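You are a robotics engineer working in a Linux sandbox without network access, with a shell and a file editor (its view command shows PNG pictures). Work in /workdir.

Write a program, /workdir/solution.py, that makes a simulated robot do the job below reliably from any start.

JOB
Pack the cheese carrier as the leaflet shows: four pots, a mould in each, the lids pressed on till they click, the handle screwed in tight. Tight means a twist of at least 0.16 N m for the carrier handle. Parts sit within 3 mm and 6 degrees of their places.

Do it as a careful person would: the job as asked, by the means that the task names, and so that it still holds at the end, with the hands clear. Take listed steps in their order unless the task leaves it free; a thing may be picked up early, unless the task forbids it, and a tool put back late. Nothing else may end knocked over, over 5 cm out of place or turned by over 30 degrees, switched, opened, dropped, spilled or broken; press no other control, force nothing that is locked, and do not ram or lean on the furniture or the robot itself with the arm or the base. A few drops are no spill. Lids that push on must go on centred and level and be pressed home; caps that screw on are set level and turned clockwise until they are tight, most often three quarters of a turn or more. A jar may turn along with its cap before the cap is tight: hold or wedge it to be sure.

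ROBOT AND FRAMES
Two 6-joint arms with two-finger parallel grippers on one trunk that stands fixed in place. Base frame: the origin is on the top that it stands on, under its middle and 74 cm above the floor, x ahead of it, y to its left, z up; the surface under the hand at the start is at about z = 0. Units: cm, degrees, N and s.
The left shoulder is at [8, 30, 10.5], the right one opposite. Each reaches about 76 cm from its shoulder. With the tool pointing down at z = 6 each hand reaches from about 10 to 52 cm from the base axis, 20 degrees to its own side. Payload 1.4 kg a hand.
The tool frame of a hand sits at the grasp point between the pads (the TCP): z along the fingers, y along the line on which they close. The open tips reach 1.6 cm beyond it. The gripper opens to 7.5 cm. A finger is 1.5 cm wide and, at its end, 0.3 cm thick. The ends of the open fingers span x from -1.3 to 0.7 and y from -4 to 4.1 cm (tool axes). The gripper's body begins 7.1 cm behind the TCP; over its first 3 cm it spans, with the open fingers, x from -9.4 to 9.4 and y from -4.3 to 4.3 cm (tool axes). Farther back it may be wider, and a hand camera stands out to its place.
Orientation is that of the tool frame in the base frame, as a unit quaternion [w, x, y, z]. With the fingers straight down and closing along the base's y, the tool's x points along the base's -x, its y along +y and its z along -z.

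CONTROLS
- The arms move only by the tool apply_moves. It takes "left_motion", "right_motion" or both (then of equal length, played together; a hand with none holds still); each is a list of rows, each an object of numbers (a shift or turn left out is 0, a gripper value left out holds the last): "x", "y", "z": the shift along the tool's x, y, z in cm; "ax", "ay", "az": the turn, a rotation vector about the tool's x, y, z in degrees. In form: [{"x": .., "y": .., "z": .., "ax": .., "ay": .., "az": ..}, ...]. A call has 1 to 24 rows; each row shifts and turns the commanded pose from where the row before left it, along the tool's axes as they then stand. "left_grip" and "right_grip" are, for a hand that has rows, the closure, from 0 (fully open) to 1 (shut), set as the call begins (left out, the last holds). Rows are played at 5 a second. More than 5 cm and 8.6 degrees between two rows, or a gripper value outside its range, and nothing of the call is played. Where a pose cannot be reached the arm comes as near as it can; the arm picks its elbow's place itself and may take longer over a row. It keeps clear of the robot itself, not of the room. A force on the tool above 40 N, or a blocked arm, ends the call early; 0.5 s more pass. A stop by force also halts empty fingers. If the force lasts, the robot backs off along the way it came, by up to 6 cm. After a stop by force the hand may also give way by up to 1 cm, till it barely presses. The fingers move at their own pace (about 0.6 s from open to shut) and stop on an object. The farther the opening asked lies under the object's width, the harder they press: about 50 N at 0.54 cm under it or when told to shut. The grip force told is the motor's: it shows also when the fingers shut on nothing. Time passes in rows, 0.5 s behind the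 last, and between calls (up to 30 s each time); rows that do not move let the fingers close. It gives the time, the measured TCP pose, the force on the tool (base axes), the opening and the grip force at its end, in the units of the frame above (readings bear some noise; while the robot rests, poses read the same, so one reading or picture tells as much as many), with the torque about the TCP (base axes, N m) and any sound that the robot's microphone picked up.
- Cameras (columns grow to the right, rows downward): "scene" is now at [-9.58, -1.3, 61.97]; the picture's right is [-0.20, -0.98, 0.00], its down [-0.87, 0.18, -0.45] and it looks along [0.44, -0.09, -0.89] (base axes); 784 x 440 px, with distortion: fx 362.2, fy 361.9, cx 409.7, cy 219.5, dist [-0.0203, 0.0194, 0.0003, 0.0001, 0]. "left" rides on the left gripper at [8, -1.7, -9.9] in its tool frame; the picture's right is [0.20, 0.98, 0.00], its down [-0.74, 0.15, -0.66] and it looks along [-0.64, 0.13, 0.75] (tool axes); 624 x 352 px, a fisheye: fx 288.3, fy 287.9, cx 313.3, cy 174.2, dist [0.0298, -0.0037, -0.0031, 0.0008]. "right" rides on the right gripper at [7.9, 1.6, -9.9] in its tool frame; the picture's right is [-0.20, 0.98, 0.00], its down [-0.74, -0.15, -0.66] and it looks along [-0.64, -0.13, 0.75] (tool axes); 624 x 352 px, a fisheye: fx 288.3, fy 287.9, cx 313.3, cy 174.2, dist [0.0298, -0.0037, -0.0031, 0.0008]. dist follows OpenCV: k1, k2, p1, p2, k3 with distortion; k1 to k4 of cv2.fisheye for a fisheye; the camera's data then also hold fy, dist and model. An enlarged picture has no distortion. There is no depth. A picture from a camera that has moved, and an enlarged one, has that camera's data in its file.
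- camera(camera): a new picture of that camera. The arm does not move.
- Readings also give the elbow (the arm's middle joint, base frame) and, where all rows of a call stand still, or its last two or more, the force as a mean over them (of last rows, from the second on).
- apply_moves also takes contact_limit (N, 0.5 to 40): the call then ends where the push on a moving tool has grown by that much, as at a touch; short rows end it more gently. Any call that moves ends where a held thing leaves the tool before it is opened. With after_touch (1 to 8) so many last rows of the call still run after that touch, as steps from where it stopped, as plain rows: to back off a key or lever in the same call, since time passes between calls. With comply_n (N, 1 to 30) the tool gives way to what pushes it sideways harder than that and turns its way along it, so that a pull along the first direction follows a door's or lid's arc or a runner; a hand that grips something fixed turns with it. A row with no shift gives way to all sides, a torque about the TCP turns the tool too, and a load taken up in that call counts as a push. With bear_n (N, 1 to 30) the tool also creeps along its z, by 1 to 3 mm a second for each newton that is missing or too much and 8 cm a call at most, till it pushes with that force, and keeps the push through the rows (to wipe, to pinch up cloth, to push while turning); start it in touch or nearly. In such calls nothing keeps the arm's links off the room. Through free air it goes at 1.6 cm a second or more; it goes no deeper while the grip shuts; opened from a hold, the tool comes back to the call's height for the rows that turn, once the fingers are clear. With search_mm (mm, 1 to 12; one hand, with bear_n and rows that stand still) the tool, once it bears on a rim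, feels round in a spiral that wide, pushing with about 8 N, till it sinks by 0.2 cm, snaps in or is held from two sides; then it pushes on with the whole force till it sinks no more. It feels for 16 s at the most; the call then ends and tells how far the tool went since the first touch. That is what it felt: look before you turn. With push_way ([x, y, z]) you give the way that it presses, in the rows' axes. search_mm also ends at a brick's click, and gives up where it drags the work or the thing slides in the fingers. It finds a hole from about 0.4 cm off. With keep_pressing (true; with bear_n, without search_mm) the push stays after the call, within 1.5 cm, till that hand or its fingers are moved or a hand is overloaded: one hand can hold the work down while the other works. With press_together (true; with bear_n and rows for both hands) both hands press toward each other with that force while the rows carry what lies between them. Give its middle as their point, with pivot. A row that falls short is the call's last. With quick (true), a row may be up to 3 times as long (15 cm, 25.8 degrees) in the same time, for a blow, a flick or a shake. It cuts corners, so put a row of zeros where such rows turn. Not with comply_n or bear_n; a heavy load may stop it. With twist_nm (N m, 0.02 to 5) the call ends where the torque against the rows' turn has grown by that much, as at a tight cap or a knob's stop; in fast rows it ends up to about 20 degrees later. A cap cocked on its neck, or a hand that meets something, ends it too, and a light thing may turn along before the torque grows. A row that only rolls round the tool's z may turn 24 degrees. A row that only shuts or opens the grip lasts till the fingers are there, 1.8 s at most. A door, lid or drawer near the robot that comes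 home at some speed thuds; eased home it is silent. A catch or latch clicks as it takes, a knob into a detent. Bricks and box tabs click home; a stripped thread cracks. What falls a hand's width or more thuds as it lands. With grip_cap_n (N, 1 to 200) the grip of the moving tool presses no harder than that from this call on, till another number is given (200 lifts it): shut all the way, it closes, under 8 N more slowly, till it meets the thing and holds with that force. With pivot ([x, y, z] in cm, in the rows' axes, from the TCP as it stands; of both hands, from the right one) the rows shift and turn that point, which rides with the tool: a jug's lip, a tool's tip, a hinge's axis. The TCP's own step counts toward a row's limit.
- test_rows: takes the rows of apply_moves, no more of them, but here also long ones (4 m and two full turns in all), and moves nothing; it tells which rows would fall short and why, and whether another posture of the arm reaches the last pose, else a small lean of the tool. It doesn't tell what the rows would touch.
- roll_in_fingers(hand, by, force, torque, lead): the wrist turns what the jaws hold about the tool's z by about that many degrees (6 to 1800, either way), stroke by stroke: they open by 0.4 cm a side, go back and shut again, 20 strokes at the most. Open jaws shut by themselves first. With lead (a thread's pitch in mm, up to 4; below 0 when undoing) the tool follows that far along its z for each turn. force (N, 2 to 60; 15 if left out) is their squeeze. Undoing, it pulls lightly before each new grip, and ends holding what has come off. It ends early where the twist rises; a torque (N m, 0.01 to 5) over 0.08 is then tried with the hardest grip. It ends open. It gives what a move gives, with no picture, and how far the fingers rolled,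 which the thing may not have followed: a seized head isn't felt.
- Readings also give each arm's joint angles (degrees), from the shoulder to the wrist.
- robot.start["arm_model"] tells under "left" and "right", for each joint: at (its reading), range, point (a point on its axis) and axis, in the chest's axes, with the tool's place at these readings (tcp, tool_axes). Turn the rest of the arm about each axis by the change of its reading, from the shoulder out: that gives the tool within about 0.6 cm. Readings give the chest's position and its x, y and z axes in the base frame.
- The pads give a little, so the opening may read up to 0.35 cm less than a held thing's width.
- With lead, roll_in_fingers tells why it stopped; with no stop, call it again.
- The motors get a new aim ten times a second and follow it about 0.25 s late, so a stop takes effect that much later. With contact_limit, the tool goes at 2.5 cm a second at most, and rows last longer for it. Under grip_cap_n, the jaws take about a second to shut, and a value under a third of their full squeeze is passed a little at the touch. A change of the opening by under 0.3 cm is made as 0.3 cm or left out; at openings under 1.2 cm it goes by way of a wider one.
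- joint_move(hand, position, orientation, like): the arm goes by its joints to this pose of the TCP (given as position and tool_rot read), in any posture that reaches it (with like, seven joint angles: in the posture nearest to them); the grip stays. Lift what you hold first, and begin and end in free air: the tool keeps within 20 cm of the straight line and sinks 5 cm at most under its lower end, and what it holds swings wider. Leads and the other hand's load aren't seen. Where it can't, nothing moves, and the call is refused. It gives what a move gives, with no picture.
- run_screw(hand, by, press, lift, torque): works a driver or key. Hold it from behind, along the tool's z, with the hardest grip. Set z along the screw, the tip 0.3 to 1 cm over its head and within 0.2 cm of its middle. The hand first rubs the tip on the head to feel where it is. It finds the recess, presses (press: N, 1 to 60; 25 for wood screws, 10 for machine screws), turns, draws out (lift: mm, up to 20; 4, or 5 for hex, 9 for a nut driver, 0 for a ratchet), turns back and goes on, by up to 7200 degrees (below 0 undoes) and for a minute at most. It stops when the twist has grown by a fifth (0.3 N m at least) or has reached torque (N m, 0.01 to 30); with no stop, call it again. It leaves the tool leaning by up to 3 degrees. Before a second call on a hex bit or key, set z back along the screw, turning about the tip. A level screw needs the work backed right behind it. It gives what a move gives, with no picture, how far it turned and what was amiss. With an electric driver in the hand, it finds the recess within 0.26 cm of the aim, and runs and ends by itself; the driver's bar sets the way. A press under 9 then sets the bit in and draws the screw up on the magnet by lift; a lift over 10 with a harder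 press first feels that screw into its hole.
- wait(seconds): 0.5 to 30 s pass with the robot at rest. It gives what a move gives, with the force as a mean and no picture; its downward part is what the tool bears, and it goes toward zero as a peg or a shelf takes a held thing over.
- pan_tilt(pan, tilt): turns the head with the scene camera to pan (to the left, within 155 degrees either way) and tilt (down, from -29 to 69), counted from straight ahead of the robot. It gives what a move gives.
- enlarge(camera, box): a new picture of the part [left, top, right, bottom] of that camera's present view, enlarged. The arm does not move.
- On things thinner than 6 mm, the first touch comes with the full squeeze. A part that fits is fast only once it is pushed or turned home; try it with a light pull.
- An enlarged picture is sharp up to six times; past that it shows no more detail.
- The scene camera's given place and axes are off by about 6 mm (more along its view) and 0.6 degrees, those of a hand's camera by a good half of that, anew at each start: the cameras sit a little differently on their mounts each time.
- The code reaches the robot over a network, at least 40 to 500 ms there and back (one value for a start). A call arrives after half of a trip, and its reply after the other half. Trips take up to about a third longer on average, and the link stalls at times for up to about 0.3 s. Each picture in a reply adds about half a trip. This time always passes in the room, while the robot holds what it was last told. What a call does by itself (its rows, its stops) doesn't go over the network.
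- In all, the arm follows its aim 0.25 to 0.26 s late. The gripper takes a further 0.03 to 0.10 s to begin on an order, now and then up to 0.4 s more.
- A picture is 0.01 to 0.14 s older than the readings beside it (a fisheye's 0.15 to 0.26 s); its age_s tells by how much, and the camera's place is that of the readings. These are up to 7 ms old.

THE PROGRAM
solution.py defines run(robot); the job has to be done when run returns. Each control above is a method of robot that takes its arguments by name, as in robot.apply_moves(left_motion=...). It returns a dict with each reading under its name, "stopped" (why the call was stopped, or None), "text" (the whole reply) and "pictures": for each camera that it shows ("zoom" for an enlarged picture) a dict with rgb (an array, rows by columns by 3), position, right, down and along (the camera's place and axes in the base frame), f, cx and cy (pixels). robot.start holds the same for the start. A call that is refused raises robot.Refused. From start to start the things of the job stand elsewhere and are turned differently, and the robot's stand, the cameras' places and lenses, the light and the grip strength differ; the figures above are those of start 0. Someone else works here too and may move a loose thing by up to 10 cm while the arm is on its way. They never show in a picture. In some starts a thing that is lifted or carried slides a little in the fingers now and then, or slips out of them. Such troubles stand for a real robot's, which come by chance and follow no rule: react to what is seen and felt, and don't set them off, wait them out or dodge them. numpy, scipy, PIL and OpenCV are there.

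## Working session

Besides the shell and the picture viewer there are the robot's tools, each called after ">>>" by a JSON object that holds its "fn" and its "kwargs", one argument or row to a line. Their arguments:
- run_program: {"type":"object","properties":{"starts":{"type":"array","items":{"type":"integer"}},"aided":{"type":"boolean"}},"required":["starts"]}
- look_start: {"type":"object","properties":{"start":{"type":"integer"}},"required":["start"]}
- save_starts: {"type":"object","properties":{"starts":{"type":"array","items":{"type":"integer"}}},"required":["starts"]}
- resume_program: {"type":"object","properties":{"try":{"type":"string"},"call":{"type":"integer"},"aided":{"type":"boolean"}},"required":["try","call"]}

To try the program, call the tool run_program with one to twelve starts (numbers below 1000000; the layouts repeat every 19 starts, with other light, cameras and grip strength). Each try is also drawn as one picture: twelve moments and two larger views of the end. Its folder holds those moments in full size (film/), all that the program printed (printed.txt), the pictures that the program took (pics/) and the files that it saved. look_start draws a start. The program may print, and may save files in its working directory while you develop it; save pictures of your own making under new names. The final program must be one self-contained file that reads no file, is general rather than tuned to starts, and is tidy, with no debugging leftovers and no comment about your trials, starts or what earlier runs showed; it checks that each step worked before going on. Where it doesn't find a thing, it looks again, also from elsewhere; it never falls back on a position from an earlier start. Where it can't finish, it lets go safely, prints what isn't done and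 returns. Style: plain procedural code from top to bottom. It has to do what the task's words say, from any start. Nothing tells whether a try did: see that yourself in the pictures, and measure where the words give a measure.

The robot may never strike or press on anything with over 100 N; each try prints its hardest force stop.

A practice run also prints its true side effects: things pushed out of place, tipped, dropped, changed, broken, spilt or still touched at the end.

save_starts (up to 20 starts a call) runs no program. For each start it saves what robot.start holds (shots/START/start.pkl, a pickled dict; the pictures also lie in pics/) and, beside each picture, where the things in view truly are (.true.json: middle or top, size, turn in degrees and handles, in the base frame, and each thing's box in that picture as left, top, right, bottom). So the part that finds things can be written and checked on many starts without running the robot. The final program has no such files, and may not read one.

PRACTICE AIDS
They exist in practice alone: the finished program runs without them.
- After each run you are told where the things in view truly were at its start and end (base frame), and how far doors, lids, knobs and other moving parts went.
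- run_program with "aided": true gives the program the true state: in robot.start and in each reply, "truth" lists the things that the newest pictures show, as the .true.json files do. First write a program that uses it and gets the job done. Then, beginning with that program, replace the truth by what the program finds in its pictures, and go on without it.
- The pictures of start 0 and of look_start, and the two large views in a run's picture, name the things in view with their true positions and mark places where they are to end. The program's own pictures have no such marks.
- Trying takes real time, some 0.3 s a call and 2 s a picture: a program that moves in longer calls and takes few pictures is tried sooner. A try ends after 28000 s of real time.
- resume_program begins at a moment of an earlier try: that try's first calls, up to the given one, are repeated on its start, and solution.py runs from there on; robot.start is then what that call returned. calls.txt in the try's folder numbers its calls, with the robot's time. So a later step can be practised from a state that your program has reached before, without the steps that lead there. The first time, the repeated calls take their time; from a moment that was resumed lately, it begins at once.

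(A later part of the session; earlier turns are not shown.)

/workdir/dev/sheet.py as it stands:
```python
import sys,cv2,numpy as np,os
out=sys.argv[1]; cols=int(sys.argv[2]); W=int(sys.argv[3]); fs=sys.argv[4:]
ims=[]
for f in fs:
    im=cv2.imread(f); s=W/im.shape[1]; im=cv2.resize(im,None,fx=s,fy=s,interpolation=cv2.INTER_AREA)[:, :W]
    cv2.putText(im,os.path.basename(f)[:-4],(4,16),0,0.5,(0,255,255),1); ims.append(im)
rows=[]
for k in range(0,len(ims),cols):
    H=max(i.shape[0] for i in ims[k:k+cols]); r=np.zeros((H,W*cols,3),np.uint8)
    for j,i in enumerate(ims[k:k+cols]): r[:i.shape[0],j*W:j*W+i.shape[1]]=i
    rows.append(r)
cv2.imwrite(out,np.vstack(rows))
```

View /workdir/runs/017_start232/film.png

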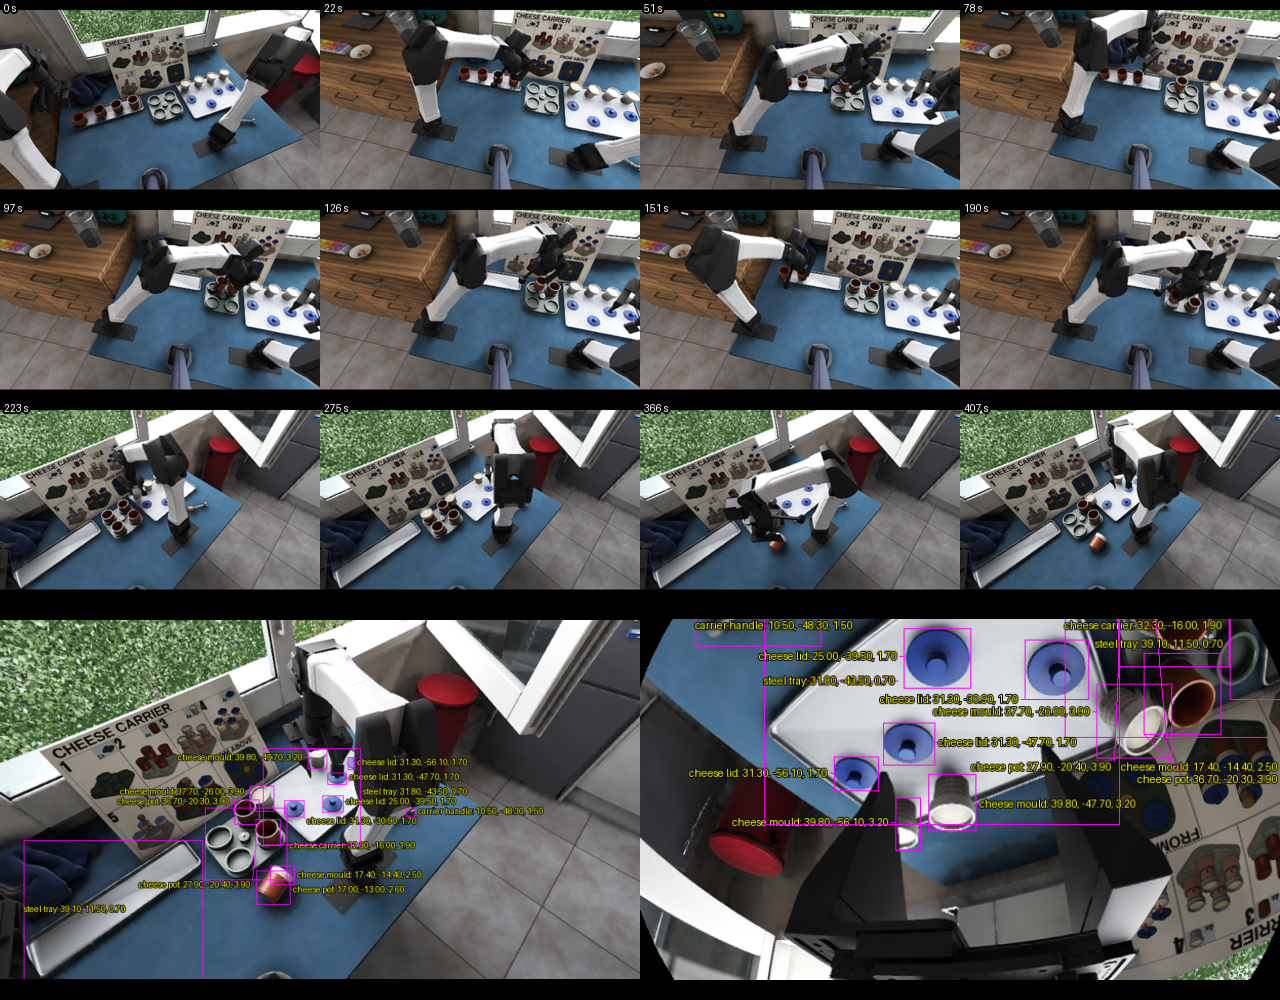

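```bash
cd /workdir; ls runs/017_start232/*.jpg | xargs -n1 basename | tr '\n' ' '; echo; grep -vE "^#|level|tips" runs/017_start232/log.txt | tail -42 | cut -c1-220
```

```text
v002_carrier.jpg v004_visit.jpg v007_loose_pot.jpg v009_loose_pot.jpg v011_sight.jpg v019_nocarrier.jpg v023_carrier.jpg v025_visit.jpg v027_fallen_pot.jpg v027_loose_pot.jpg v030_fallen_pot.jpg v030_loose_pot.jpg v032_fallen_pot.jpg v032_inspect.jpg v032_loose_pot.jpg v036_loose_pot.jpg v038_sight.jpg v044_seat.jpg v047_seat.jpg v054_seat.jpg v057_seat.jpg v060_seat.jpg v068_check.jpg v070_fallen_pot.jpg v070_loose_pot.jpg v072_loose_pot.jpg v074_sight.jpg v080_seat.jpg v082_seat.jpg v089_check.jpg v091_loose_pot.jpg v093_sight.jpg v097_seat.jpg v100_seat.jpg v108_seat.jpg v116_check.jpg v118_loose_pot.jpg v120_sight.jpg v125_seat.jpg v128_seat.jpg v136_check.jpg v139_visit.jpg v142_loose_handle.jpg v142_loose_lid.jpg v142_loose_mould.jpg v144_loose_mould.jpg v146_sight.jpg v151_seat.jpg v154_seat.jpg v159_check.jpg v161_loose_mould.jpg v163_sight.jpg v172_check.jpg v174_fallen_mould.jpg v174_loose_handle.jpg v174_loose_lid.jpg v174_loose_mould.jpg v177_fallen_mould.jpg v177_loose_handle.jpg v177_loose_lid.jpg v177_loose_mould.jpg v180_fallen_mould.jpg v180_loose_handle.jpg v180_loose_lid.jpg v180_loose_mould.jpg v182_fallen_mould.jpg v182_inspect.jpg v182_loose_mould.jpg v184_sight.jpg v189_held.jpg v201_fallen_mould.jpg v201_inspect.jpg v201_loose_mould.jpg v205_loose_handle.jpg v205_loose_mould.jpg v207_fallen_mould.jpg v207_inspect.jpg v207_loose_mould.jpg v211_loose_handle.jpg v211_loose_mould.jpg v213_fallen_mould.jpg v213_inspect.jpg v213_loose_mould.jpg v217_fallen_mould.jpg v217_inspect.jpg v217_loose_mould.jpg 
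    v180 loose_mould [ 38.75 -48.02   0.38] [0.   0.01 1.  ] fit 0.84/177; [ 33.11 -71.75   0.4 ] [ 0. -0.  1.] fit 0.35/106; [  4.96 -69.95   0.41] [0.02 0.01 1.  ] fit 0.29/135; [  3.24 -34.75   0.35] [ 0.01 -0.01  1. 
    v180 loose_lid [ 29.86 -47.54   1.09] [-0.  0.  1.] fit 0.92/132; [ 29.92 -55.9    0.98] [ 0.01 -0.    1.  ] fit 0.83/133; [ 23.85 -39.61   0.87] [0.   0.01 1.  ] fit 0.82/135; [ 30.03 -31.05   0.92] [-0. -0.  1.] fi
    v180 loose_handle 
    v180 fallen_mould [ 38.98 -48.21   0.12] [-0.    0.01  1.  ] fit 0.86/178; [ 31.41 -11.27  13.39] [ 0.56 -0.12 -0.82] fit 0.78/81; [  4.21 -25.02   9.26] [ 0.35 -0.82  0.45] fit 0.68/87; [ 35.11 -27.14   8.13] [ 0.25
    v182 loose_mould [ 38.69 -27.11   0.96] [-0.04  0.13  0.99] fit 0.70/135; [ 44.41 -18.96   0.63] [-0.05  0.02  1.  ] fit 0.26/156; [ 31.02 -16.84   0.02] [ 0.   -0.01  1.  ] fit 0.14/106; [ 35.2  -16.97   0.59] [-0.0
    v182 inspect [ 33.96 -11.97  12.84] [ 0.6  -0.14 -0.79] fit 0.42/96
    v182 fallen_mould [42.37 -7.12 10.44] [-0.71 -0.02 -0.71] fit 0.74/96; [32.06 -6.67  7.07] [ 0.71 -0.02  0.7 ] fit 0.65/111; [ 34.69 -13.31  11.59] [ 0.47  0.16 -0.87] fit 0.76/88; [45.35 -3.82  5.24] [-0.49  0.78  0
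    RIGHTING mould [ 34.69 -13.31  11.59] [ 0.47  0.16 -0.87] 18.86 10 [ 18.38 -19.26   4.33] [-0.31  0.92 -0.26] -251.41 [-0.26  0.78 -0.57]
    v184 sight [ 34.75 -12.94  10.52] [ 0.54  0.13 -0.83] fit 0.61/60
    grasp error [ 0.02 -0.1  -0.06] [ 1.77  0.11 -3.78]
    v189 held [ 18.06 -18.81   6.41] [-0.28  0.92 -0.26] fit 0.74/61
    mean force [-0.19  0.38 -1.25]
    mean force [ 0.   -0.12 -1.38]
    mean force [ 0.39 -0.03 -1.52]
    mean force [-0.06 -0.24  0.95]
    put down error [ 0.02  0.08 -0.98]
SAVED mould 199
    v201 loose_mould [  7.46 -23.88   0.54] [-0.  0.  1.] fit 0.20/59; [31.75 -7.18  0.69] [ 0.01 -0.    1.  ] fit 0.30/120; [ 31.81 -29.75   0.75] [-0.01 -0.01  1.  ] fit 0.26/119; [ 21.07 -29.26   0.25] [-0.02  0.02  1
    v201 inspect [ 17.21 -18.94   6.53] [-0.34  0.92 -0.21] fit 0.34/119
    v201 fallen_mould [ 26.04 -18.12   7.96] [-0.87 -0.02 -0.49] fit 0.61/72; [ 29.06 -12.25   5.19] [-0.86 -0.48  0.16] fit 0.57/117
Trouble: the mould is no longer where it was seen
SAVED trouble 201
    v205 loose_mould [ 33.46 -14.38   1.66] [0.04 0.01 1.  ] fit 0.81/93; [ 38.36 -26.37   1.06] [-0.05  0.08  1.  ] fit 0.72/130; [ 26.31 -14.29   1.42] [0.03 0.02 1.  ] fit 0.70/118; [34.01 -7.14  0.6 ] [-0.03  0.06  1
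    v205 loose_handle [ 51.66 -12.59   0.39] [ 0.   -0.06  1.  ] fit 0.40/140; [ 52.53 -20.25   2.38] [ 0.1  -1.   -0.01] fit 0.37/103
    v207 loose_mould [ 34.99 -13.1    1.09] [-0.03 -0.    1.  ] fit 0.75/110; [ 38.2  -26.85   1.36] [-0.02  0.16  0.99] fit 0.74/134; [43.9  -3.82  0.32] [0.02 0.   1.  ] fit 0.32/111; [ 30.2  -16.21   0.19] [-0.01 -0. 
    v207 inspect [ 34.93 -13.1    1.15] [-0.02 -0.    1.  ] fit 0.73/115
    v207 fallen_mould [ 34.99 -13.1    1.16] [-0.03 -0.    1.  ] fit 0.76/113; [ 27.38 -13.93   1.98] [-0.06  0.1   0.99] fit 0.71/101; [ 39.04 -10.05   3.66] [ 0.58 -0.36  0.73] fit 0.66/91; [35.74 -5.73 10.58] [-0.9  -
Trouble: the mould is no longer where it was seen
SAVED trouble 207
    v211 loose_mould [ 38.01 -27.18   1.64] [-0.02  0.23  0.97] fit 0.84/140; [ 33.93 -14.16   1.62] [0.   0.01 1.  ] fit 0.72/118; [ 26.39 -14.27   1.67] [0.02 0.01 1.  ] fit 0.74/134; [ 43.16 -33.37   0.29] [-0. -0.  1
    v211 loose_handle [ 48.22 -13.24   1.45] [-0.06 -0.1   0.99] fit 0.48/138
    v213 loose_mould [ 34.66 -13.17   1.06] [ 0.   -0.01  1.  ] fit 0.77/115; [ 38.39 -26.89   1.2 ] [-0.03  0.15  0.99] fit 0.68/135; [43.94 -3.91  0.28] [-0.01  0.    1.  ] fit 0.36/110; [ 30.09 -16.48   0.19] [-0.  0.
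    v213 inspect [ 34.69 -13.19   1.04] [-0. -0.  1.] fit 0.76/112
    v213 fallen_mould [ 34.68 -13.16   1.04] [-0.   -0.01  1.  ] fit 0.80/109; [36.99 -6.74  7.78] [-0.89 -0.01 -0.45] fit 0.58/72; [ 38.37 -11.23   6.68] [-0.9  -0.43  0.08] fit 0.59/133; [ 42.63 -16.52  10.88] [-0.75 -
Trouble: the mould is no longer where it was seen
SAVED trouble 213
    v217 loose_mould [ 37.76 -26.75   1.54] [-0.    0.2   0.98] fit 0.95/131
    v217 inspect [ 45.92 -14.78   9.74] [-0.79  0.02 -0.61] fit 0.56/119
    v217 fallen_mould [ 37.74 -26.75   1.56] [0.   0.2  0.98] fit 0.96/134; [41.2  -7.13  7.28] [ 0.79 -0.01  0.61] fit 0.67/65; [ 40.94 -26.23   6.6 ] [-0.88  0.18  0.43] fit 0.39/159; [ 38.16 -11.09   7.11] [-0.74 -0.5
Trouble: the mould is no longer where it was seen
SAVED trouble 217
Not done: 3 mould, 4 lid, 1 handle
```

```bash
cd /workdir/runs/017_start232; python ../../dev/sheet.py /tmp/s.jpg 3 520 v172_check.jpg v174_loose_mould.jpg v177_loose_mould.jpg v180_fallen_mould.jpg v182_loose_mould.jpg v182_fallen_mould.jpg v184_sight.jpg v189_held.jpg v217_loose_mould.jpg; grep -E "v17[247]" log.txt | cut -c1-330
```

```text
    v172 check [ 36.85 -20.94   1.76] [-0.02  0.02  1.  ] fit 0.87/123; [ 32.51 -16.63   0.23] [-0. -0.  1.] fit 0.78/572
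    v174 loose_mould [ 39.59 -25.8    0.2 ] [-0.07 -0.11  0.99] fit 0.62/150
    v174 loose_lid [ 25.2  -39.94   1.44] [-0.01  0.02  1.  ] fit 0.81/143; [ 31.48 -31.52   1.26] [-0.  0.  1.] fit 0.80/134; [ 51.66 -26.17   0.25] [-0.03 -0.01  1.  ] fit 0.38/124
    v174 loose_handle [ 44.46 -11.01   2.6 ] [ 0.03 -1.   -0.06] fit 0.59/64; [ 46.62 -30.26   2.05] [-0.02  1.   -0.01] fit 0.37/72; [41.75 -6.45  2.07] [0.38 0.92 0.01] fit 0.24/68
    v174 fallen_mould [ 39.22 -27.52  -0.31] [0.04 0.25 0.97] fit 0.80/162; [ 42.55 -32.17   9.68] [-0.69  0.02 -0.73] fit 0.83/53; [ 50.47 -16.73   0.41] [-0.04 -1.    0.09] fit 0.62/115; [29.83 -8.91 12.13] [ 0.66 -0.06 -0.75] fit 0.52/136; [ 31.63 -37.71   5.87] [0.71 0.01 0.71] fit 0.40/115
    v177 loose_mould [ 39.01 -48.24   0.08] [-0.    0.01  1.  ] fit 0.85/177; [ 37.81 -26.91  -0.04] [-0.02  0.1   0.99] fit 0.82/132; [ 38.58 -56.22   0.6 ] [-0.02  0.02  1.  ] fit 0.50/176; [ 41.2  -23.07   0.42] [0. 0. 1.] fit 0.23/101; [  4.98 -69.95   0.41] [0.02 0.01 1.  ] fit 0.28/135; [ 11.78 -36.23   0.37] [-0.01 -0.01 
    v177 loose_lid [ 30.52 -48.21   0.11] [-0.01  0.01  1.  ] fit 0.87/132; [ 29.96 -31.03   1.03] [-0.  0.  1.] fit 0.89/138; [ 23.78 -39.54   0.99] [0.   0.01 1.  ] fit 0.80/138; [ 47.47 -27.08   0.42] [-0.02  0.01  1.  ] fit 0.32/132; [ 48.57 -32.68   0.45] [-0.01 -0.    1.  ] fit 0.30/130
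    v177 loose_handle [ 27.03 -25.81   1.86] [ 1.   -0.04  0.  ] fit 0.28/101; [ 51.93 -21.1    1.96] [ 0.   -1.   -0.01] fit 0.27/130
    v177 fallen_mould [ 36.69 -27.04   1.18] [0.01 0.23 0.97] fit 0.96/140; [ 38.87 -48.12   0.25] [-0.    0.01  1.  ] fit 0.86/177; [ 47.07 -15.9    8.46] [-0.22 -0.97  0.14] fit 0.73/104; [ 38.62 -10.9    5.93] [-0.83 -0.23  0.5 ] fit 0.65/83
```

View /tmp/s.jpg

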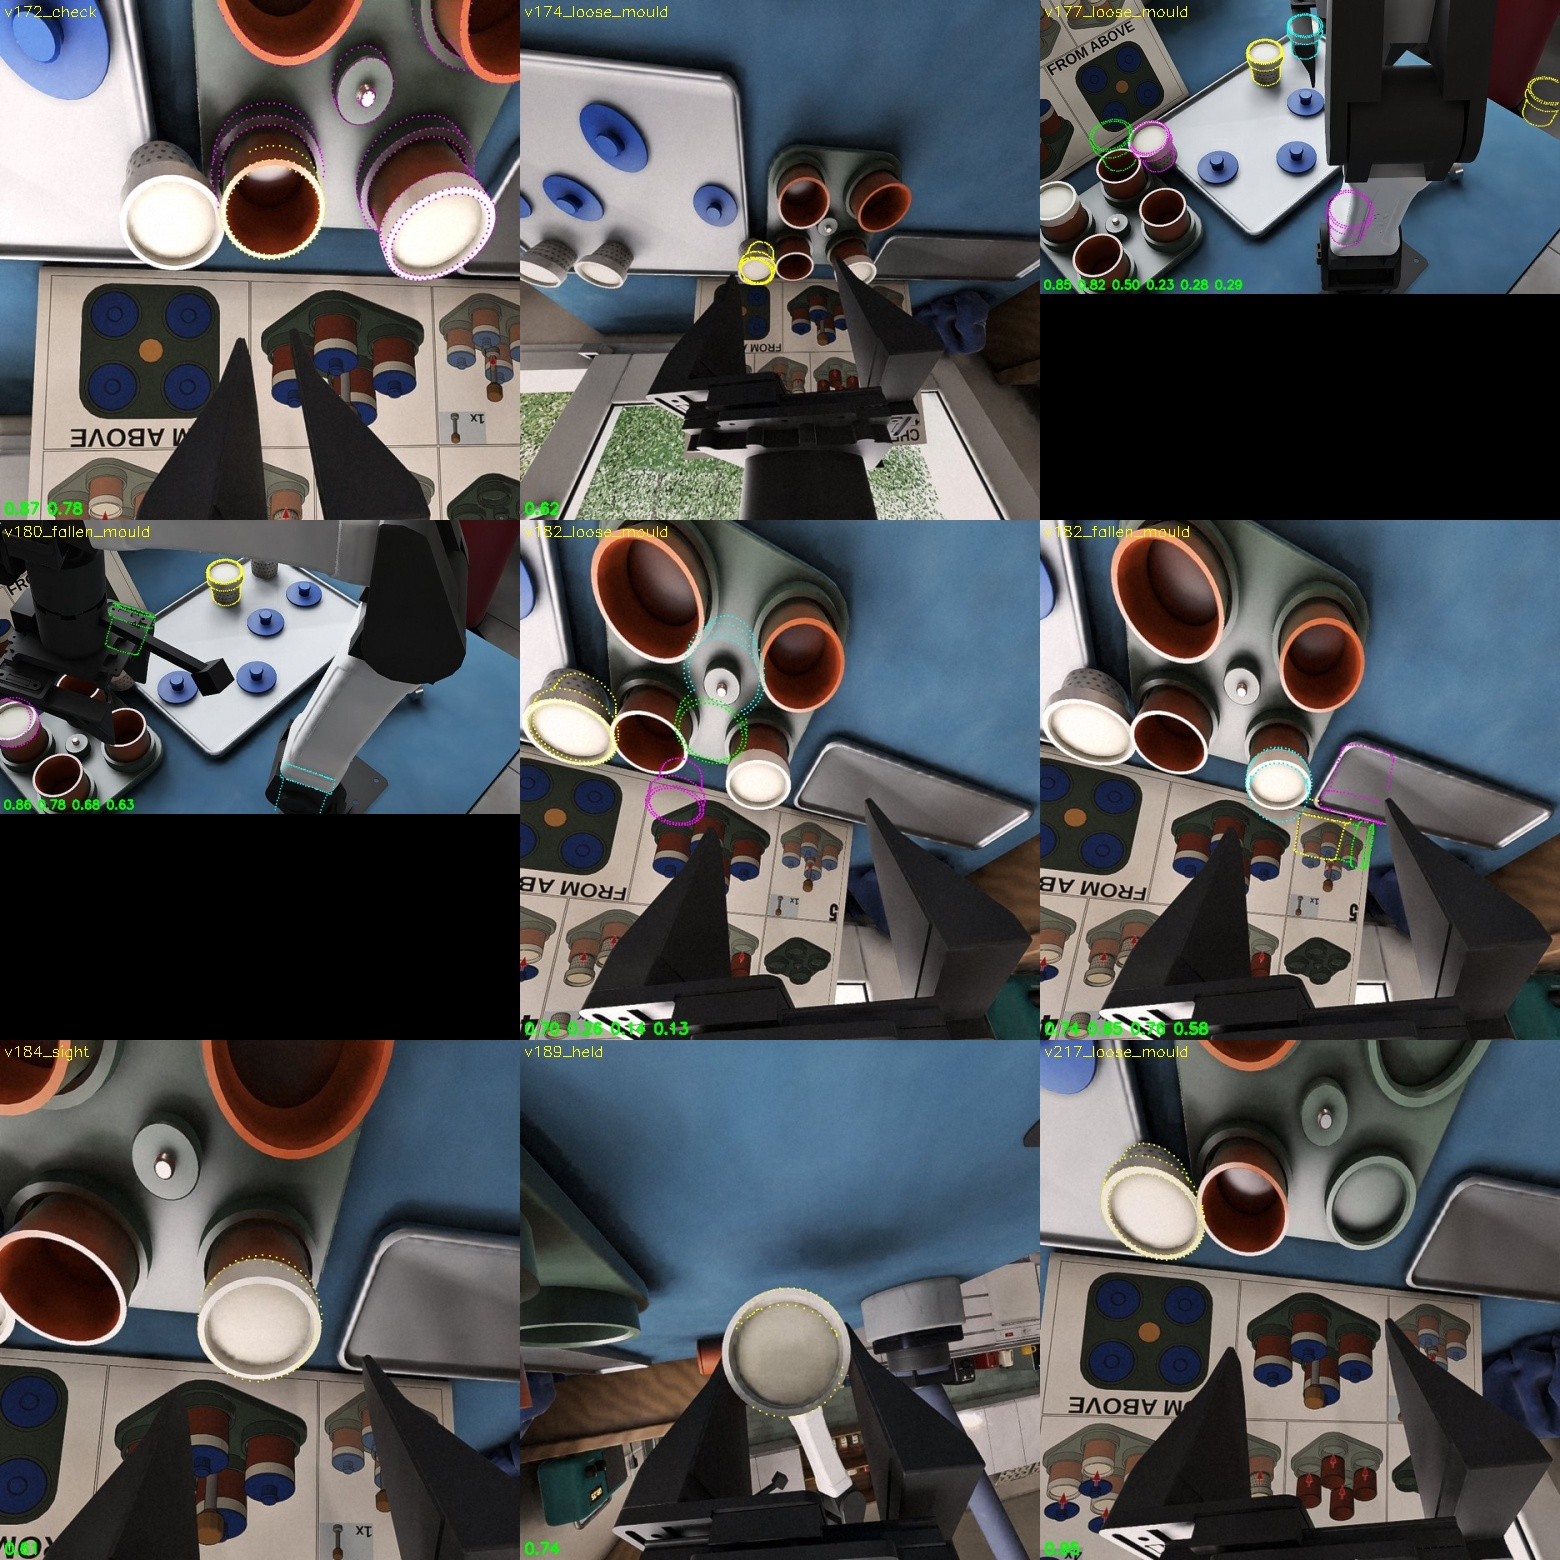

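```bash
cd /workdir/runs/017_start246; grep -E "Trouble|CHECK|PLAN|RIGHTING|DROP|STOP" log.txt | cut -c1-150 | tail -28; ls *.jpg | tail -42 | tr '\n' ' '
```

```text
    CHECK pot [-0.07  0.05  0.02] [-0.16  0.05]
    PLAN pot 3 [38.88  6.68  1.03] 35 -35.4 -67.65
    CHECK pot [-0.03 -0.04  0.01] [-0.15  0.43]
    PLAN pot 0 [39.02 15.26  0.9 ] 25 -24.12 -55.22
DROP at row 3 of 14
Trouble: the pot slipped out of the fingers
    PLAN pot 0 [39.03 15.13  0.87] 25 -24.29 -55.22
    CHECK pot [-0.12  0.01  0.03] [-0.14  0.14]
    PLAN pot 2 [37.1  23.3   0.85] 15 -12.21 -63.36
    CHECK pot [-0.12  0.09  0.06] [-0.1 -0. ]
    PLAN mould 0 [ 39.8  -30.81   0.88] 15 -1.43 30.82
    CHECK mould [-0.2  -0.07  0.02] [0.42 0.09]
    PLAN mould 1 [ 39.84 -39.17   0.86] 15 -15.21 17.26
DROP at row 9 of 12
Trouble: the mould slipped out of the fingers
    CHECK mould [-0.11 -0.08 -1.17] [ 0.45 -0.24]
Trouble: the mould is no longer where it was seen
    RIGHTING mould [ 29.62 -18.81   4.78] [-0.02 -1.    0.  ] -91.14 -15 [ 39.05 -38.9    1.48] [ 0.33 -0.09  0.94] -15.13 [ 0.79 -0.21 -0.58]
Trouble: the mould is no longer where it was seen
Trouble: the mould is no longer where it was seen
    PLAN mould 1 [ 37.5  -25.84   1.73] 15 -52.52 17.06
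    CHECK mould [ 0.04 -0.02  0.04] [-0.16  0.43]
    PLAN mould 2 [ 39.77 -47.59   0.95] 15 -27.57 39.95
    CHECK mould [-0.19 -0.09  0.06] [0.19 0.17]
Trouble: the mould is no longer where it was seen
Trouble: the mould is no longer where it was seen
Trouble: the mould is no longer where it was seen
Trouble: the mould is no longer where it was seen
v140_loose_mould.jpg v142_sight.jpg v146_fallen_mould.jpg v146_inspect.jpg v146_loose_mould.jpg v150_fallen_mould.jpg v150_loose_lid.jpg v150_loose_mould.jpg v152_loose_mould.jpg v154_sight.jpg v160_seat.jpg v163_seat.jpg v171_check.jpg v173_loose_mould.jpg v175_sight.jpg v180_seat.jpg v183_seat.jpg v190_check.jpg v192_fallen_mould.jpg v192_loose_lid.jpg v192_loose_mould.jpg v194_fallen_mould.jpg v194_inspect.jpg v194_loose_mould.jpg v196_fallen_mould.jpg v196_loose_lid.jpg v196_loose_mould.jpg v199_fallen_mould.jpg v199_loose_lid.jpg v199_loose_mould.jpg v201_fallen_mould.jpg v201_inspect.jpg v201_loose_mould.jpg v203_fallen_mould.jpg v203_loose_lid.jpg v203_loose_mould.jpg v205_fallen_mould.jpg v205_inspect.jpg v205_loose_mould.jpg v207_fallen_mould.jpg v207_inspect.jpg v207_loose_mould.jpg 
```

```bash
cd /workdir/runs/017_start236; grep -E "Trouble|PLAN handle|RIGHTING|DROP" log.txt | cut -c1-150 | tail -16; grep -E "v[0-9]+ (fallen_handle|loose_handle|inspect)" log.txt | tail -42 | cut -c1-200
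```

```text
DROPS {'random': 1, 'done': 1, 'pot': (7,), 'mould': (3,), 'lid': (2,), 'handle': (1,)}
DROP at row 7 of 14
Trouble: the mould slipped out of the fingers
DROP at row 3 of 15
Trouble: the lid slipped out of the fingers
    RIGHTING handle [ 17.26 -36.98   1.79] [ 1.   -0.05  0.03] -3.1 -25 [ 39.94 -19.26   0.89] [0. 0. 1.] 17.56 [ 0.85  0.27 -0.45]
    PLAN handle 4 [ 40.4  -18.36   0.8 ] 20 18.7 102.83
DROP at row 15 of 19
Trouble: the handle slipped out of the fingers
Trouble: the handle is no longer where it was seen
Trouble: the handle is no longer where it was seen
Trouble: no handle is to be seen
Trouble: the handle is no longer where it was seen
Trouble: no handle is to be seen
Trouble: no handle is to be seen
Trouble: no handle is to be seen
    v412 loose_handle [ 34.69 -49.23   0.97] [ 0.34 -0.94 -0.02] fit 0.48/123
    v412 fallen_handle [ 32.75 -53.85  10.39] [ 0.48  0.31 -0.82] fit 0.47/87; [ 34.37 -54.94   6.57] [-0.23  0.65  0.73] fit 0.38/45; [ 28.99 -45.9   14.07] [ 0.55 -0.3  -0.78] fit 0.30/71; [ 44.59 -
    v414 loose_handle [ 49.5  -12.87   2.06] [ 0.31  0.95 -0.  ] fit 0.35/90
    v414 fallen_handle [47.26 -6.49  9.64] [ 0.42  0.21 -0.88] fit 0.52/102; [ 36.08 -39.97   9.82] [ 0.45 -0.78 -0.44] fit 0.35/72; [48.62 -7.44 15.34] [ 0.   -0.03 -1.  ] fit 0.31/79; [ 28.83 -45.02
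    v416 loose_handle 
    v416 fallen_handle [42.24  7.94  4.46] [ 0.54 -0.12  0.83] fit 0.68/108; [40.2   4.59  6.17] [-0.51  0.48  0.71] fit 0.60/106; [37.54 14.05  5.33] [0.7  0.71 0.08] fit 0.59/73; [35.87  9.29 12.21]
    v418 loose_handle 
    v418 fallen_handle 
    v420 loose_handle 
    v420 fallen_handle [ 27.48 -50.12   2.14] [-0.28  0.68  0.68] fit 0.35/77; [ 26.15 -36.9    6.79] [ 0.03 -0.89  0.45] fit 0.38/118; [ 25.8  -50.7   14.43] [-0.05  0.65 -0.76] fit 0.31/118; [ 15.56
    v422 loose_handle 
    v422 fallen_handle [ 24.18 -47.14   4.97] [-0.38  0.45  0.81] fit 0.48/52; [ 32.56 -45.39   6.81] [-1.   -0.05  0.06] fit 0.35/73; [ 39.96 -68.62   6.01] [-0.52  0.77 -0.36] fit 0.36/137; [ 27.72 
    v424 loose_handle 
    v424 fallen_handle [ 15.72 -45.3   14.02] [ 0.53 -0.29 -0.8 ] fit 0.31/64; [ 20.9  -57.4    1.52] [-0.09  0.93  0.37] fit 0.36/129; [ 22.01 -37.28   7.02] [-0.48 -0.83  0.29] fit 0.10/72; [ 13.28 
    v426 loose_handle [ 28.81 -53.52   2.02] [ 0.59 -0.8   0.  ] fit 0.29/114; [ 29.52 -48.7    1.72] [ 0.38 -0.92  0.01] fit 0.26/131
    v426 fallen_handle [ 33.11 -56.85   5.67] [-0.58  0.41  0.71] fit 0.23/28; [ 29.68 -47.77   4.72] [ 0.15 -0.97  0.19] fit 0.35/117; [ 20.04 -54.11   7.22] [0.99 0.07 0.11] fit 0.27/119; [ 30.05 -6
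    v428 loose_handle [44.99 18.12  0.99] [0.35 0.93 0.13] fit 0.58/73; [50.87 12.28  1.81] [-0.35  0.94  0.05] fit 0.37/114
    v428 fallen_handle [45.24 15.7   7.78] [-0.72 -0.58  0.38] fit 0.75/68; [50.11 18.33 12.75] [-0.62  0.3  -0.73] fit 0.62/118; [52.12 26.41  3.04] [-0.8  -0.54  0.27] fit 0.67/101; [45.43  9.13  2.
    v431 loose_handle [51.65  6.65  0.44] [ 0.02 -0.01  1.  ] fit 0.36/107; [51.79 -0.05  1.92] [ 0.01 -1.   -0.01] fit 0.28/131; [ 50.9  -18.35   1.85] [ 0.11  0.99 -0.  ] fit 0.18/121
    v431 fallen_handle [47.18  6.88  1.8 ] [ 0.77 -0.    0.63] fit 0.56/100; [43.15 -5.7  14.75] [ 0.47 -0.41 -0.78] fit 0.53/97; [41.61 -5.63  9.14] [ 0.78 -0.45 -0.44] fit 0.50/102; [46.82  0.28  5.
    v434 loose_handle [51.57  6.56  0.44] [ 0.03 -0.    1.  ] fit 0.33/107; [51.84 -0.06  1.93] [-0.   -1.   -0.01] fit 0.29/124
    v434 fallen_handle [46.91  6.83  2.05] [ 0.78 -0.    0.62] fit 0.56/100; [42.97 -5.7  14.9 ] [ 0.47 -0.41 -0.78] fit 0.52/94; [42.05 -5.66  8.68] [ 0.78 -0.45 -0.43] fit 0.52/101; [54.92  5.65  5.
    v437 loose_handle [51.71  6.69  0.44] [ 0.02 -0.02  1.  ] fit 0.33/107; [51.84 -0.05  1.94] [ 0.   -1.   -0.01] fit 0.28/128; [ 51.11 -18.41   1.92] [ 0.09  1.   -0.01] fit 0.18/125
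    v437 fallen_handle [41.07  5.8   6.78] [0.74 0.02 0.67] fit 0.57/99; [42.63 -5.71 15.2 ] [ 0.48 -0.4  -0.78] fit 0.53/95; [41.92 -5.65  8.83] [ 0.78 -0.45 -0.43] fit 0.51/101; [45.98  5.12  8.72] 
    v441 loose_handle [51.64  6.64  0.44] [ 0.02 -0.01  1.  ] fit 0.33/106
    v441 fallen_handle [46.84  6.83  2.1 ] [ 0.79 -0.    0.61] fit 0.55/101; [55.43  5.14  6.09] [-0.71  0.06  0.7 ] fit 0.21/60
    v443 loose_handle [ 34.35 -48.99   1.24] [ 0.37 -0.93 -0.02] fit 0.34/124
    v443 fallen_handle [ 31.71 -48.09  14.46] [ 0.33 -0.57 -0.75] fit 0.29/38; [ 31.77 -44.51  14.01] [ 0.32 -0.56 -0.76] fit 0.33/62; [ 27.37 -50.11   1.56] [0.9  0.02 0.43] fit 0.30/119; [ 34.75 -39
    v445 loose_handle [ 49.63 -12.69   2.07] [ 0.31  0.95 -0.02] fit 0.34/83
    v445 fallen_handle [46.99 -6.55  9.79] [ 0.43  0.21 -0.88] fit 0.53/102; [ 48.14 -18.35   6.45] [-0.25  0.97  0.  ] fit 0.27/74
    v447 loose_handle 
    v447 fallen_handle [49.45 14.18  4.81] [-0.1  -0.7   0.71] fit 0.59/131; [38.41  2.77  7.83] [-0.1   0.92  0.38] fit 0.60/91; [33.56 13.64  6.77] [ 0.06 -0.67  0.74] fit 0.57/83; [36.6  12.38 10.5
    v449 loose_handle 
    v449 fallen_handle 
    v451 loose_handle [ 19.56 -47.02   1.93] [ 0.97 -0.25 -0.04] fit 0.34/130; [ 37.92 -46.93   1.93] [-0.99 -0.16 -0.02] fit 0.31/111
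    v451 fallen_handle [ 24.32 -42.27  10.39] [ 0.34 -0.59 -0.73] fit 0.55/62; [ 23.26 -40.98  12.57] [ 0.49 -0.75 -0.44] fit 0.29/68; [ 15.75 -46.24   6.18] [0.83 0.37 0.42] fit 0.34/130; [ 35.79 -42
    v453 loose_handle [ 27.91 -58.46   1.23] [-0.    1.    0.03] fit 0.39/134; [ 41.15 -69.06   1.69] [-0.56  0.83  0.02] fit 0.28/119
    v453 fallen_handle [ 22.37 -43.98  10.36] [ 0.46 -0.44 -0.77] fit 0.59/56; [ 40.71 -69.93   4.8 ] [-0.5   0.79 -0.34] fit 0.43/141; [ 23.79 -54.43   2.44] [ 0.88 -0.35  0.33] fit 0.38/130; [ 35.34
    v455 loose_handle 
    v455 fallen_handle [ 14.99 -46.98  13.98] [ 0.5  -0.31 -0.81] fit 0.24/74; [ 21.23 -48.33   0.03] [-0.37  0.01  0.93] fit 0.24/117
    v457 loose_handle [ 30.15 -54.01   1.87] [ 0.33 -0.94 -0.05] fit 0.38/128; [ 31.48 -48.17   1.52] [ 0.09 -0.99  0.12] fit 0.37/126
    v457 fallen_handle [ 29.82 -61.48   5.76] [-0.21  0.69  0.69] fit 0.40/77; [ 28.19 -48.67   5.72] [ 0.41 -0.83 -0.39] fit 0.40/118; [ 26.04 -52.39  14.86] [ 0.44 -0.26 -0.86] fit 0.24/51
```

```bash
cd /workdir/runs/017_start246; python ../../dev/sheet.py /tmp/s.jpg 4 400 v13[0-9]_fallen_mould.jpg v142_sight.jpg v192_fallen_mould.jpg v194_fallen_mould.jpg v196_fallen_mould.jpg v199_fallen_mould.jpg v201_fallen_mould.jpg v203_fallen_mould.jpg v205_fallen_mould.jpg v207_fallen_mould.jpg; grep -E "v(192|194|196|199|201|203|205|207) (loose_mould|fallen|insp)" log.txt | cut -c1-260
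```

```text
    v192 loose_mould 
    v192 fallen_mould [ 40.77 -19.97   6.43] [-0.95 -0.15  0.29] fit 0.78/96; [ 41.49 -31.48   9.97] [-0.71  0.   -0.71] fit 0.83/91; [ 26.18 -14.19  10.34] [ 0.34  0.56 -0.76] fit 0.79/71; [38.92 -3.9   5.63] [ 0.7  -0.    0.71] fit 0.71/69; [ 54.71 -34.76   
    v194 loose_mould [37.1  -5.43  0.54] [-0.02  0.04  1.  ] fit 0.28/159
    v194 inspect [ 27.18 -12.31   8.94] [ 0.35  0.43 -0.83] fit 0.78/38
    v194 fallen_mould [ 35.65 -12.27   3.45] [0.03 0.05 1.  ] fit 0.83/134; [ 26.27 -12.25   9.7 ] [ 0.02 -0.09 -1.  ] fit 0.73/120; [34.13 -7.67 10.52] [-0.61  0.03 -0.79] fit 0.49/107; [32.01 -8.75  7.36] [-0.86 -0.52  0.01] fit 0.26/91
    v196 loose_mould [ 22.11 -28.24   0.49] [-0.05  0.02  1.  ] fit 0.27/125
    v196 fallen_mould [ 35.64 -20.72   3.44] [0.09 0.02 1.  ] fit 0.80/147; [46.37 -0.68  5.48] [-0.77 -0.07 -0.64] fit 0.79/100; [ 41.83 -31.6    9.62] [-0.7   0.01 -0.72] fit 0.82/80; [30.12 -8.46  5.4 ] [-0.5  -0.73  0.46] fit 0.84/89; [30.87 -7.6   6.45] [
    v199 loose_mould [ 38.56 -57.25   0.43] [0.01 0.01 1.  ] fit 0.38/183; [ 11.24 -36.25   0.36] [0.01 0.   1.  ] fit 0.35/162; [  4.93 -70.48   0.41] [-0.    0.01  1.  ] fit 0.29/132; [ 19.31 -29.39   0.41] [-0.03  0.03  1.  ] fit 0.21/162
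    v199 fallen_mould [ 37.88 -22.03   4.57] [-0.63  0.17  0.76] fit 0.69/126; [ 24.83 -12.19  10.87] [ 0.48 -0.13 -0.87] fit 0.81/113; [ 50.43 -17.37   7.98] [-0.23 -0.96  0.14] fit 0.75/81; [ 38.68 -11.71   5.25] [-0.8  -0.21  0.55] fit 0.64/84; [30.25 -5.16
    v201 loose_mould [ 30.45 -15.86   0.6 ] [-0.02 -0.    1.  ] fit 0.25/97; [33.22 -5.21  0.51] [0.01 0.02 1.  ] fit 0.24/146; [ 24.99 -16.77   0.82] [-0.01  0.    1.  ] fit 0.20/129
    v201 inspect [ 26.81 -12.36   9.42] [ 0.47 -0.07 -0.88] fit 0.53/89
    v201 fallen_mould [ 35.55 -12.3    3.54] [0.03 0.05 1.  ] fit 0.84/123
    v203 loose_mould [ 44.81 -32.75   0.3 ] [-0.04  0.    1.  ] fit 0.28/91
    v203 fallen_mould [48.95  1.85  3.52] [-0.68  0.02 -0.73] fit 0.96/81; [ 41.87 -31.43   9.79] [-0.77  0.05 -0.64] fit 0.72/99; [ 30.27 -10.38   5.04] [-0.66 -0.43  0.62] fit 0.82/82; [ 33.38 -21.14  10.55] [ 0.74  0.14 -0.65] fit 0.75/88; [ 57.39 -35.8    
    v205 loose_mould [ 25.08 -29.     0.71] [-0.    0.01  1.  ] fit 0.20/86; [ 29.79 -15.54   0.24] [0. 0. 1.] fit 0.07/86; [ 37.94 -29.1    0.42] [-0.01  0.03  1.  ] fit 0.25/165
    v205 inspect [ 34.99 -20.86   8.82] [ 0.76  0.15 -0.64] fit 0.62/46
    v205 fallen_mould [ 39.89 -26.96  10.62] [-0.07  1.    0.07] fit 0.69/97; [ 40.46 -19.86   5.67] [-0.87 -0.15  0.47] fit 0.90/79; [ 39.07 -28.99   0.96] [ 0.71 -0.01  0.7 ] fit 0.58/109; [ 31.56 -28.16   7.62] [0.71 0.   0.7 ] fit 0.52/129; [ 35.93 -12.5  
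    v207 loose_mould 
    v207 inspect [ 41.06 -27.62  10.99] [-0.06  0.99  0.1 ] fit 0.54/105
    v207 fallen_mould [ 48.58 -16.08   8.38] [ 0.06 -1.   -0.03] fit 0.70/105; [ 34.81 -21.47  10.99] [ 0.45  0.26 -0.86] fit 0.81/67; [ 47.99 -18.94   5.47] [-0.86 -0.01 -0.51] fit 0.60/111; [ 29.91 -19.18   6.94] [-0.01 -1.   -0.04] fit 0.55/89; [ 35.8  -31.
```

View /tmp/s.jpg

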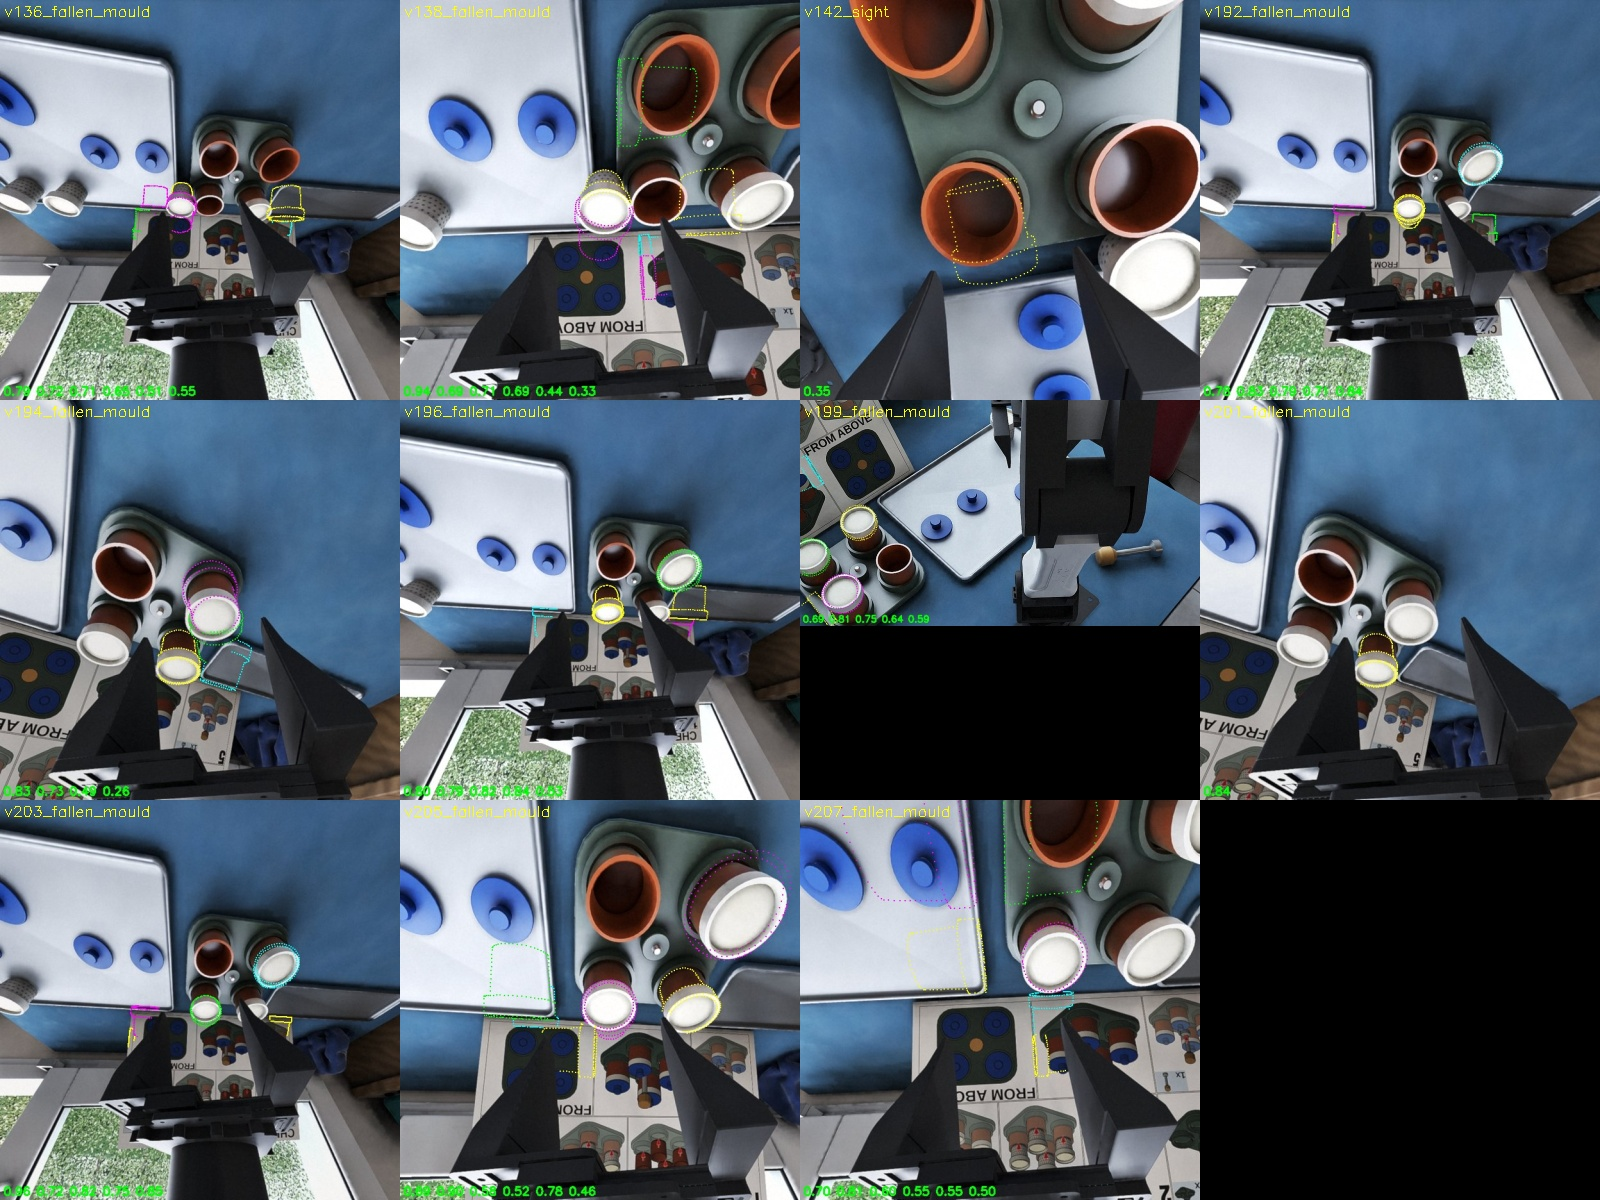

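```bash
cd /workdir/runs/017_start236; ls *.jpg | awk -F_ '{print}' | grep -nE "fallen_handle|inspect" | head -14 | tr '\n' ' '; F=$(ls *fallen_handle.jpg | head -9); python ../../dev/sheet.py /tmp/s.jpg 3 520 $F; grep -E "v3[0-9]+ (fallen_handle|loose_handle|inspect)" log.txt | tail -22 | cut -c1-170
```

```text
81:v321_fallen_handle.jpg 83:v323_fallen_handle.jpg 84:v323_inspect.jpg 86:v325_fallen_handle.jpg 87:v325_inspect.jpg 89:v329_fallen_handle.jpg 91:v332_fallen_handle.jpg 93:v335_fallen_handle.jpg 95:v338_fallen_handle.jpg 97:v342_fallen_handle.jpg 99:v344_fallen_handle.jpg 101:v346_fallen_handle.jpg 103:v348_fallen_handle.jpg 105:v350_fallen_handle.jpg     v375 loose_handle [51.62  6.62  0.44] [ 0.03 -0.01  1.  ] fit 0.32/107; [51.81 -0.05  1.91] [ 0.   -1.   -0.01] fit 0.28/130; [ 51.26 -18.4    1.88] [ 0.08  1.   -0.0
    v375 fallen_handle [40.95  5.81  6.91] [0.74 0.02 0.68] fit 0.57/101; [43.   -5.7  14.88] [ 0.47 -0.41 -0.78] fit 0.52/95; [41.32 -5.63  9.45] [ 0.78 -0.44 -0.44] fit
    v379 loose_handle [51.6   6.59  0.44] [ 0.03 -0.    1.  ] fit 0.32/107
    v379 fallen_handle [40.92  5.75  6.94] [0.73 0.03 0.68] fit 0.59/98; [47.23  6.69 11.02] [ 0.91  0.02 -0.41] fit 0.62/41; [26.8  -2.71  9.95] [-0.07  0.92 -0.38] fit 
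    v381 loose_handle [ 34.   -48.79   1.73] [ 0.34 -0.94  0.04] fit 0.36/122
    v381 fallen_handle [ 31.58 -47.61  14.6 ] [ 0.3  -0.54 -0.78] fit 0.38/46; [ 35.24 -49.16   0.44] [-0.24 -0.28  0.93] fit 0.35/128; [ 24.5  -47.66   6.21] [ 0.91 -0.0
    v383 loose_handle [ 49.45 -12.93   2.13] [ 0.32  0.95 -0.01] fit 0.36/82
    v383 fallen_handle [47.26 -6.42  9.67] [ 0.41  0.2  -0.89] fit 0.54/105; [ 37.03 -41.72  13.61] [ 0.3  -0.49 -0.82] fit 0.25/81; [50.02 -3.83 14.58] [-0.4  -0.58 -0.7
    v385 loose_handle 
    v385 fallen_handle [42.56  8.27  4.43] [ 0.47 -0.18  0.86] fit 0.61/112; [40.6   4.99  5.82] [-0.5   0.52  0.7 ] fit 0.58/103; [36.51 10.08 11.57] [ 0.52  0.74 -0.42]
    v387 loose_handle 
    v387 fallen_handle 
    v389 loose_handle [ 18.75 -47.52   1.96] [ 0.99 -0.13  0.02] fit 0.23/134
    v389 fallen_handle [ 21.72 -39.53  13.92] [ 0.37 -0.58 -0.73] fit 0.56/60; [ 25.36 -50.8   14.02] [ 0.04  0.57 -0.82] fit 0.33/114; [ 27.07 -37.16   6.22] [-0.07 -0.9
    v391 loose_handle 
    v391 fallen_handle [ 29.73 -49.84   1.2 ] [-0.56  0.45  0.69] fit 0.50/29; [ 31.9  -41.57  11.36] [-0.86 -0.4  -0.32] fit 0.35/84; [ 22.33 -50.16   9.02] [ 0.54 -0.35
    v393 loose_handle 
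    v393 fallen_handle [ 15.66 -45.41  14.19] [ 0.52 -0.23 -0.82] fit 0.27/72; [ 20.33 -55.5    1.56] [-0.21  0.7   0.69] fit 0.16/97
    v395 loose_handle [ 31.95 -48.     2.35] [ 0.02 -1.    0.08] fit 0.39/123; [ 31.01 -63.37   2.01] [ 0.81 -0.59  0.02] fit 0.33/116; [ 29.48 -62.54   1.61] [0.32 0.95 
    v395 fallen_handle [ 28.27 -53.31  10.62] [ 0.39 -0.45 -0.81] fit 0.57/40; [ 33.18 -64.52   1.83] [-0.29  0.69  0.66] fit 0.35/75; [ 20.58 -54.78   6.16] [0.99 0.11 0
    v397 loose_handle [42.92 20.83  1.85] [0.98 0.18 0.  ] fit 0.37/92; [51.17 12.67  2.12] [-0.44  0.9   0.04] fit 0.38/105
    v397 fallen_handle [50.66 19.01 12.25] [-0.71  0.21 -0.67] fit 0.63/126; [52.19 26.18  1.01] [-0.49 -0.79  0.37] fit 0.63/84; [39.94  3.25  6.3 ] [-0.07  0.91  0.41] 
```

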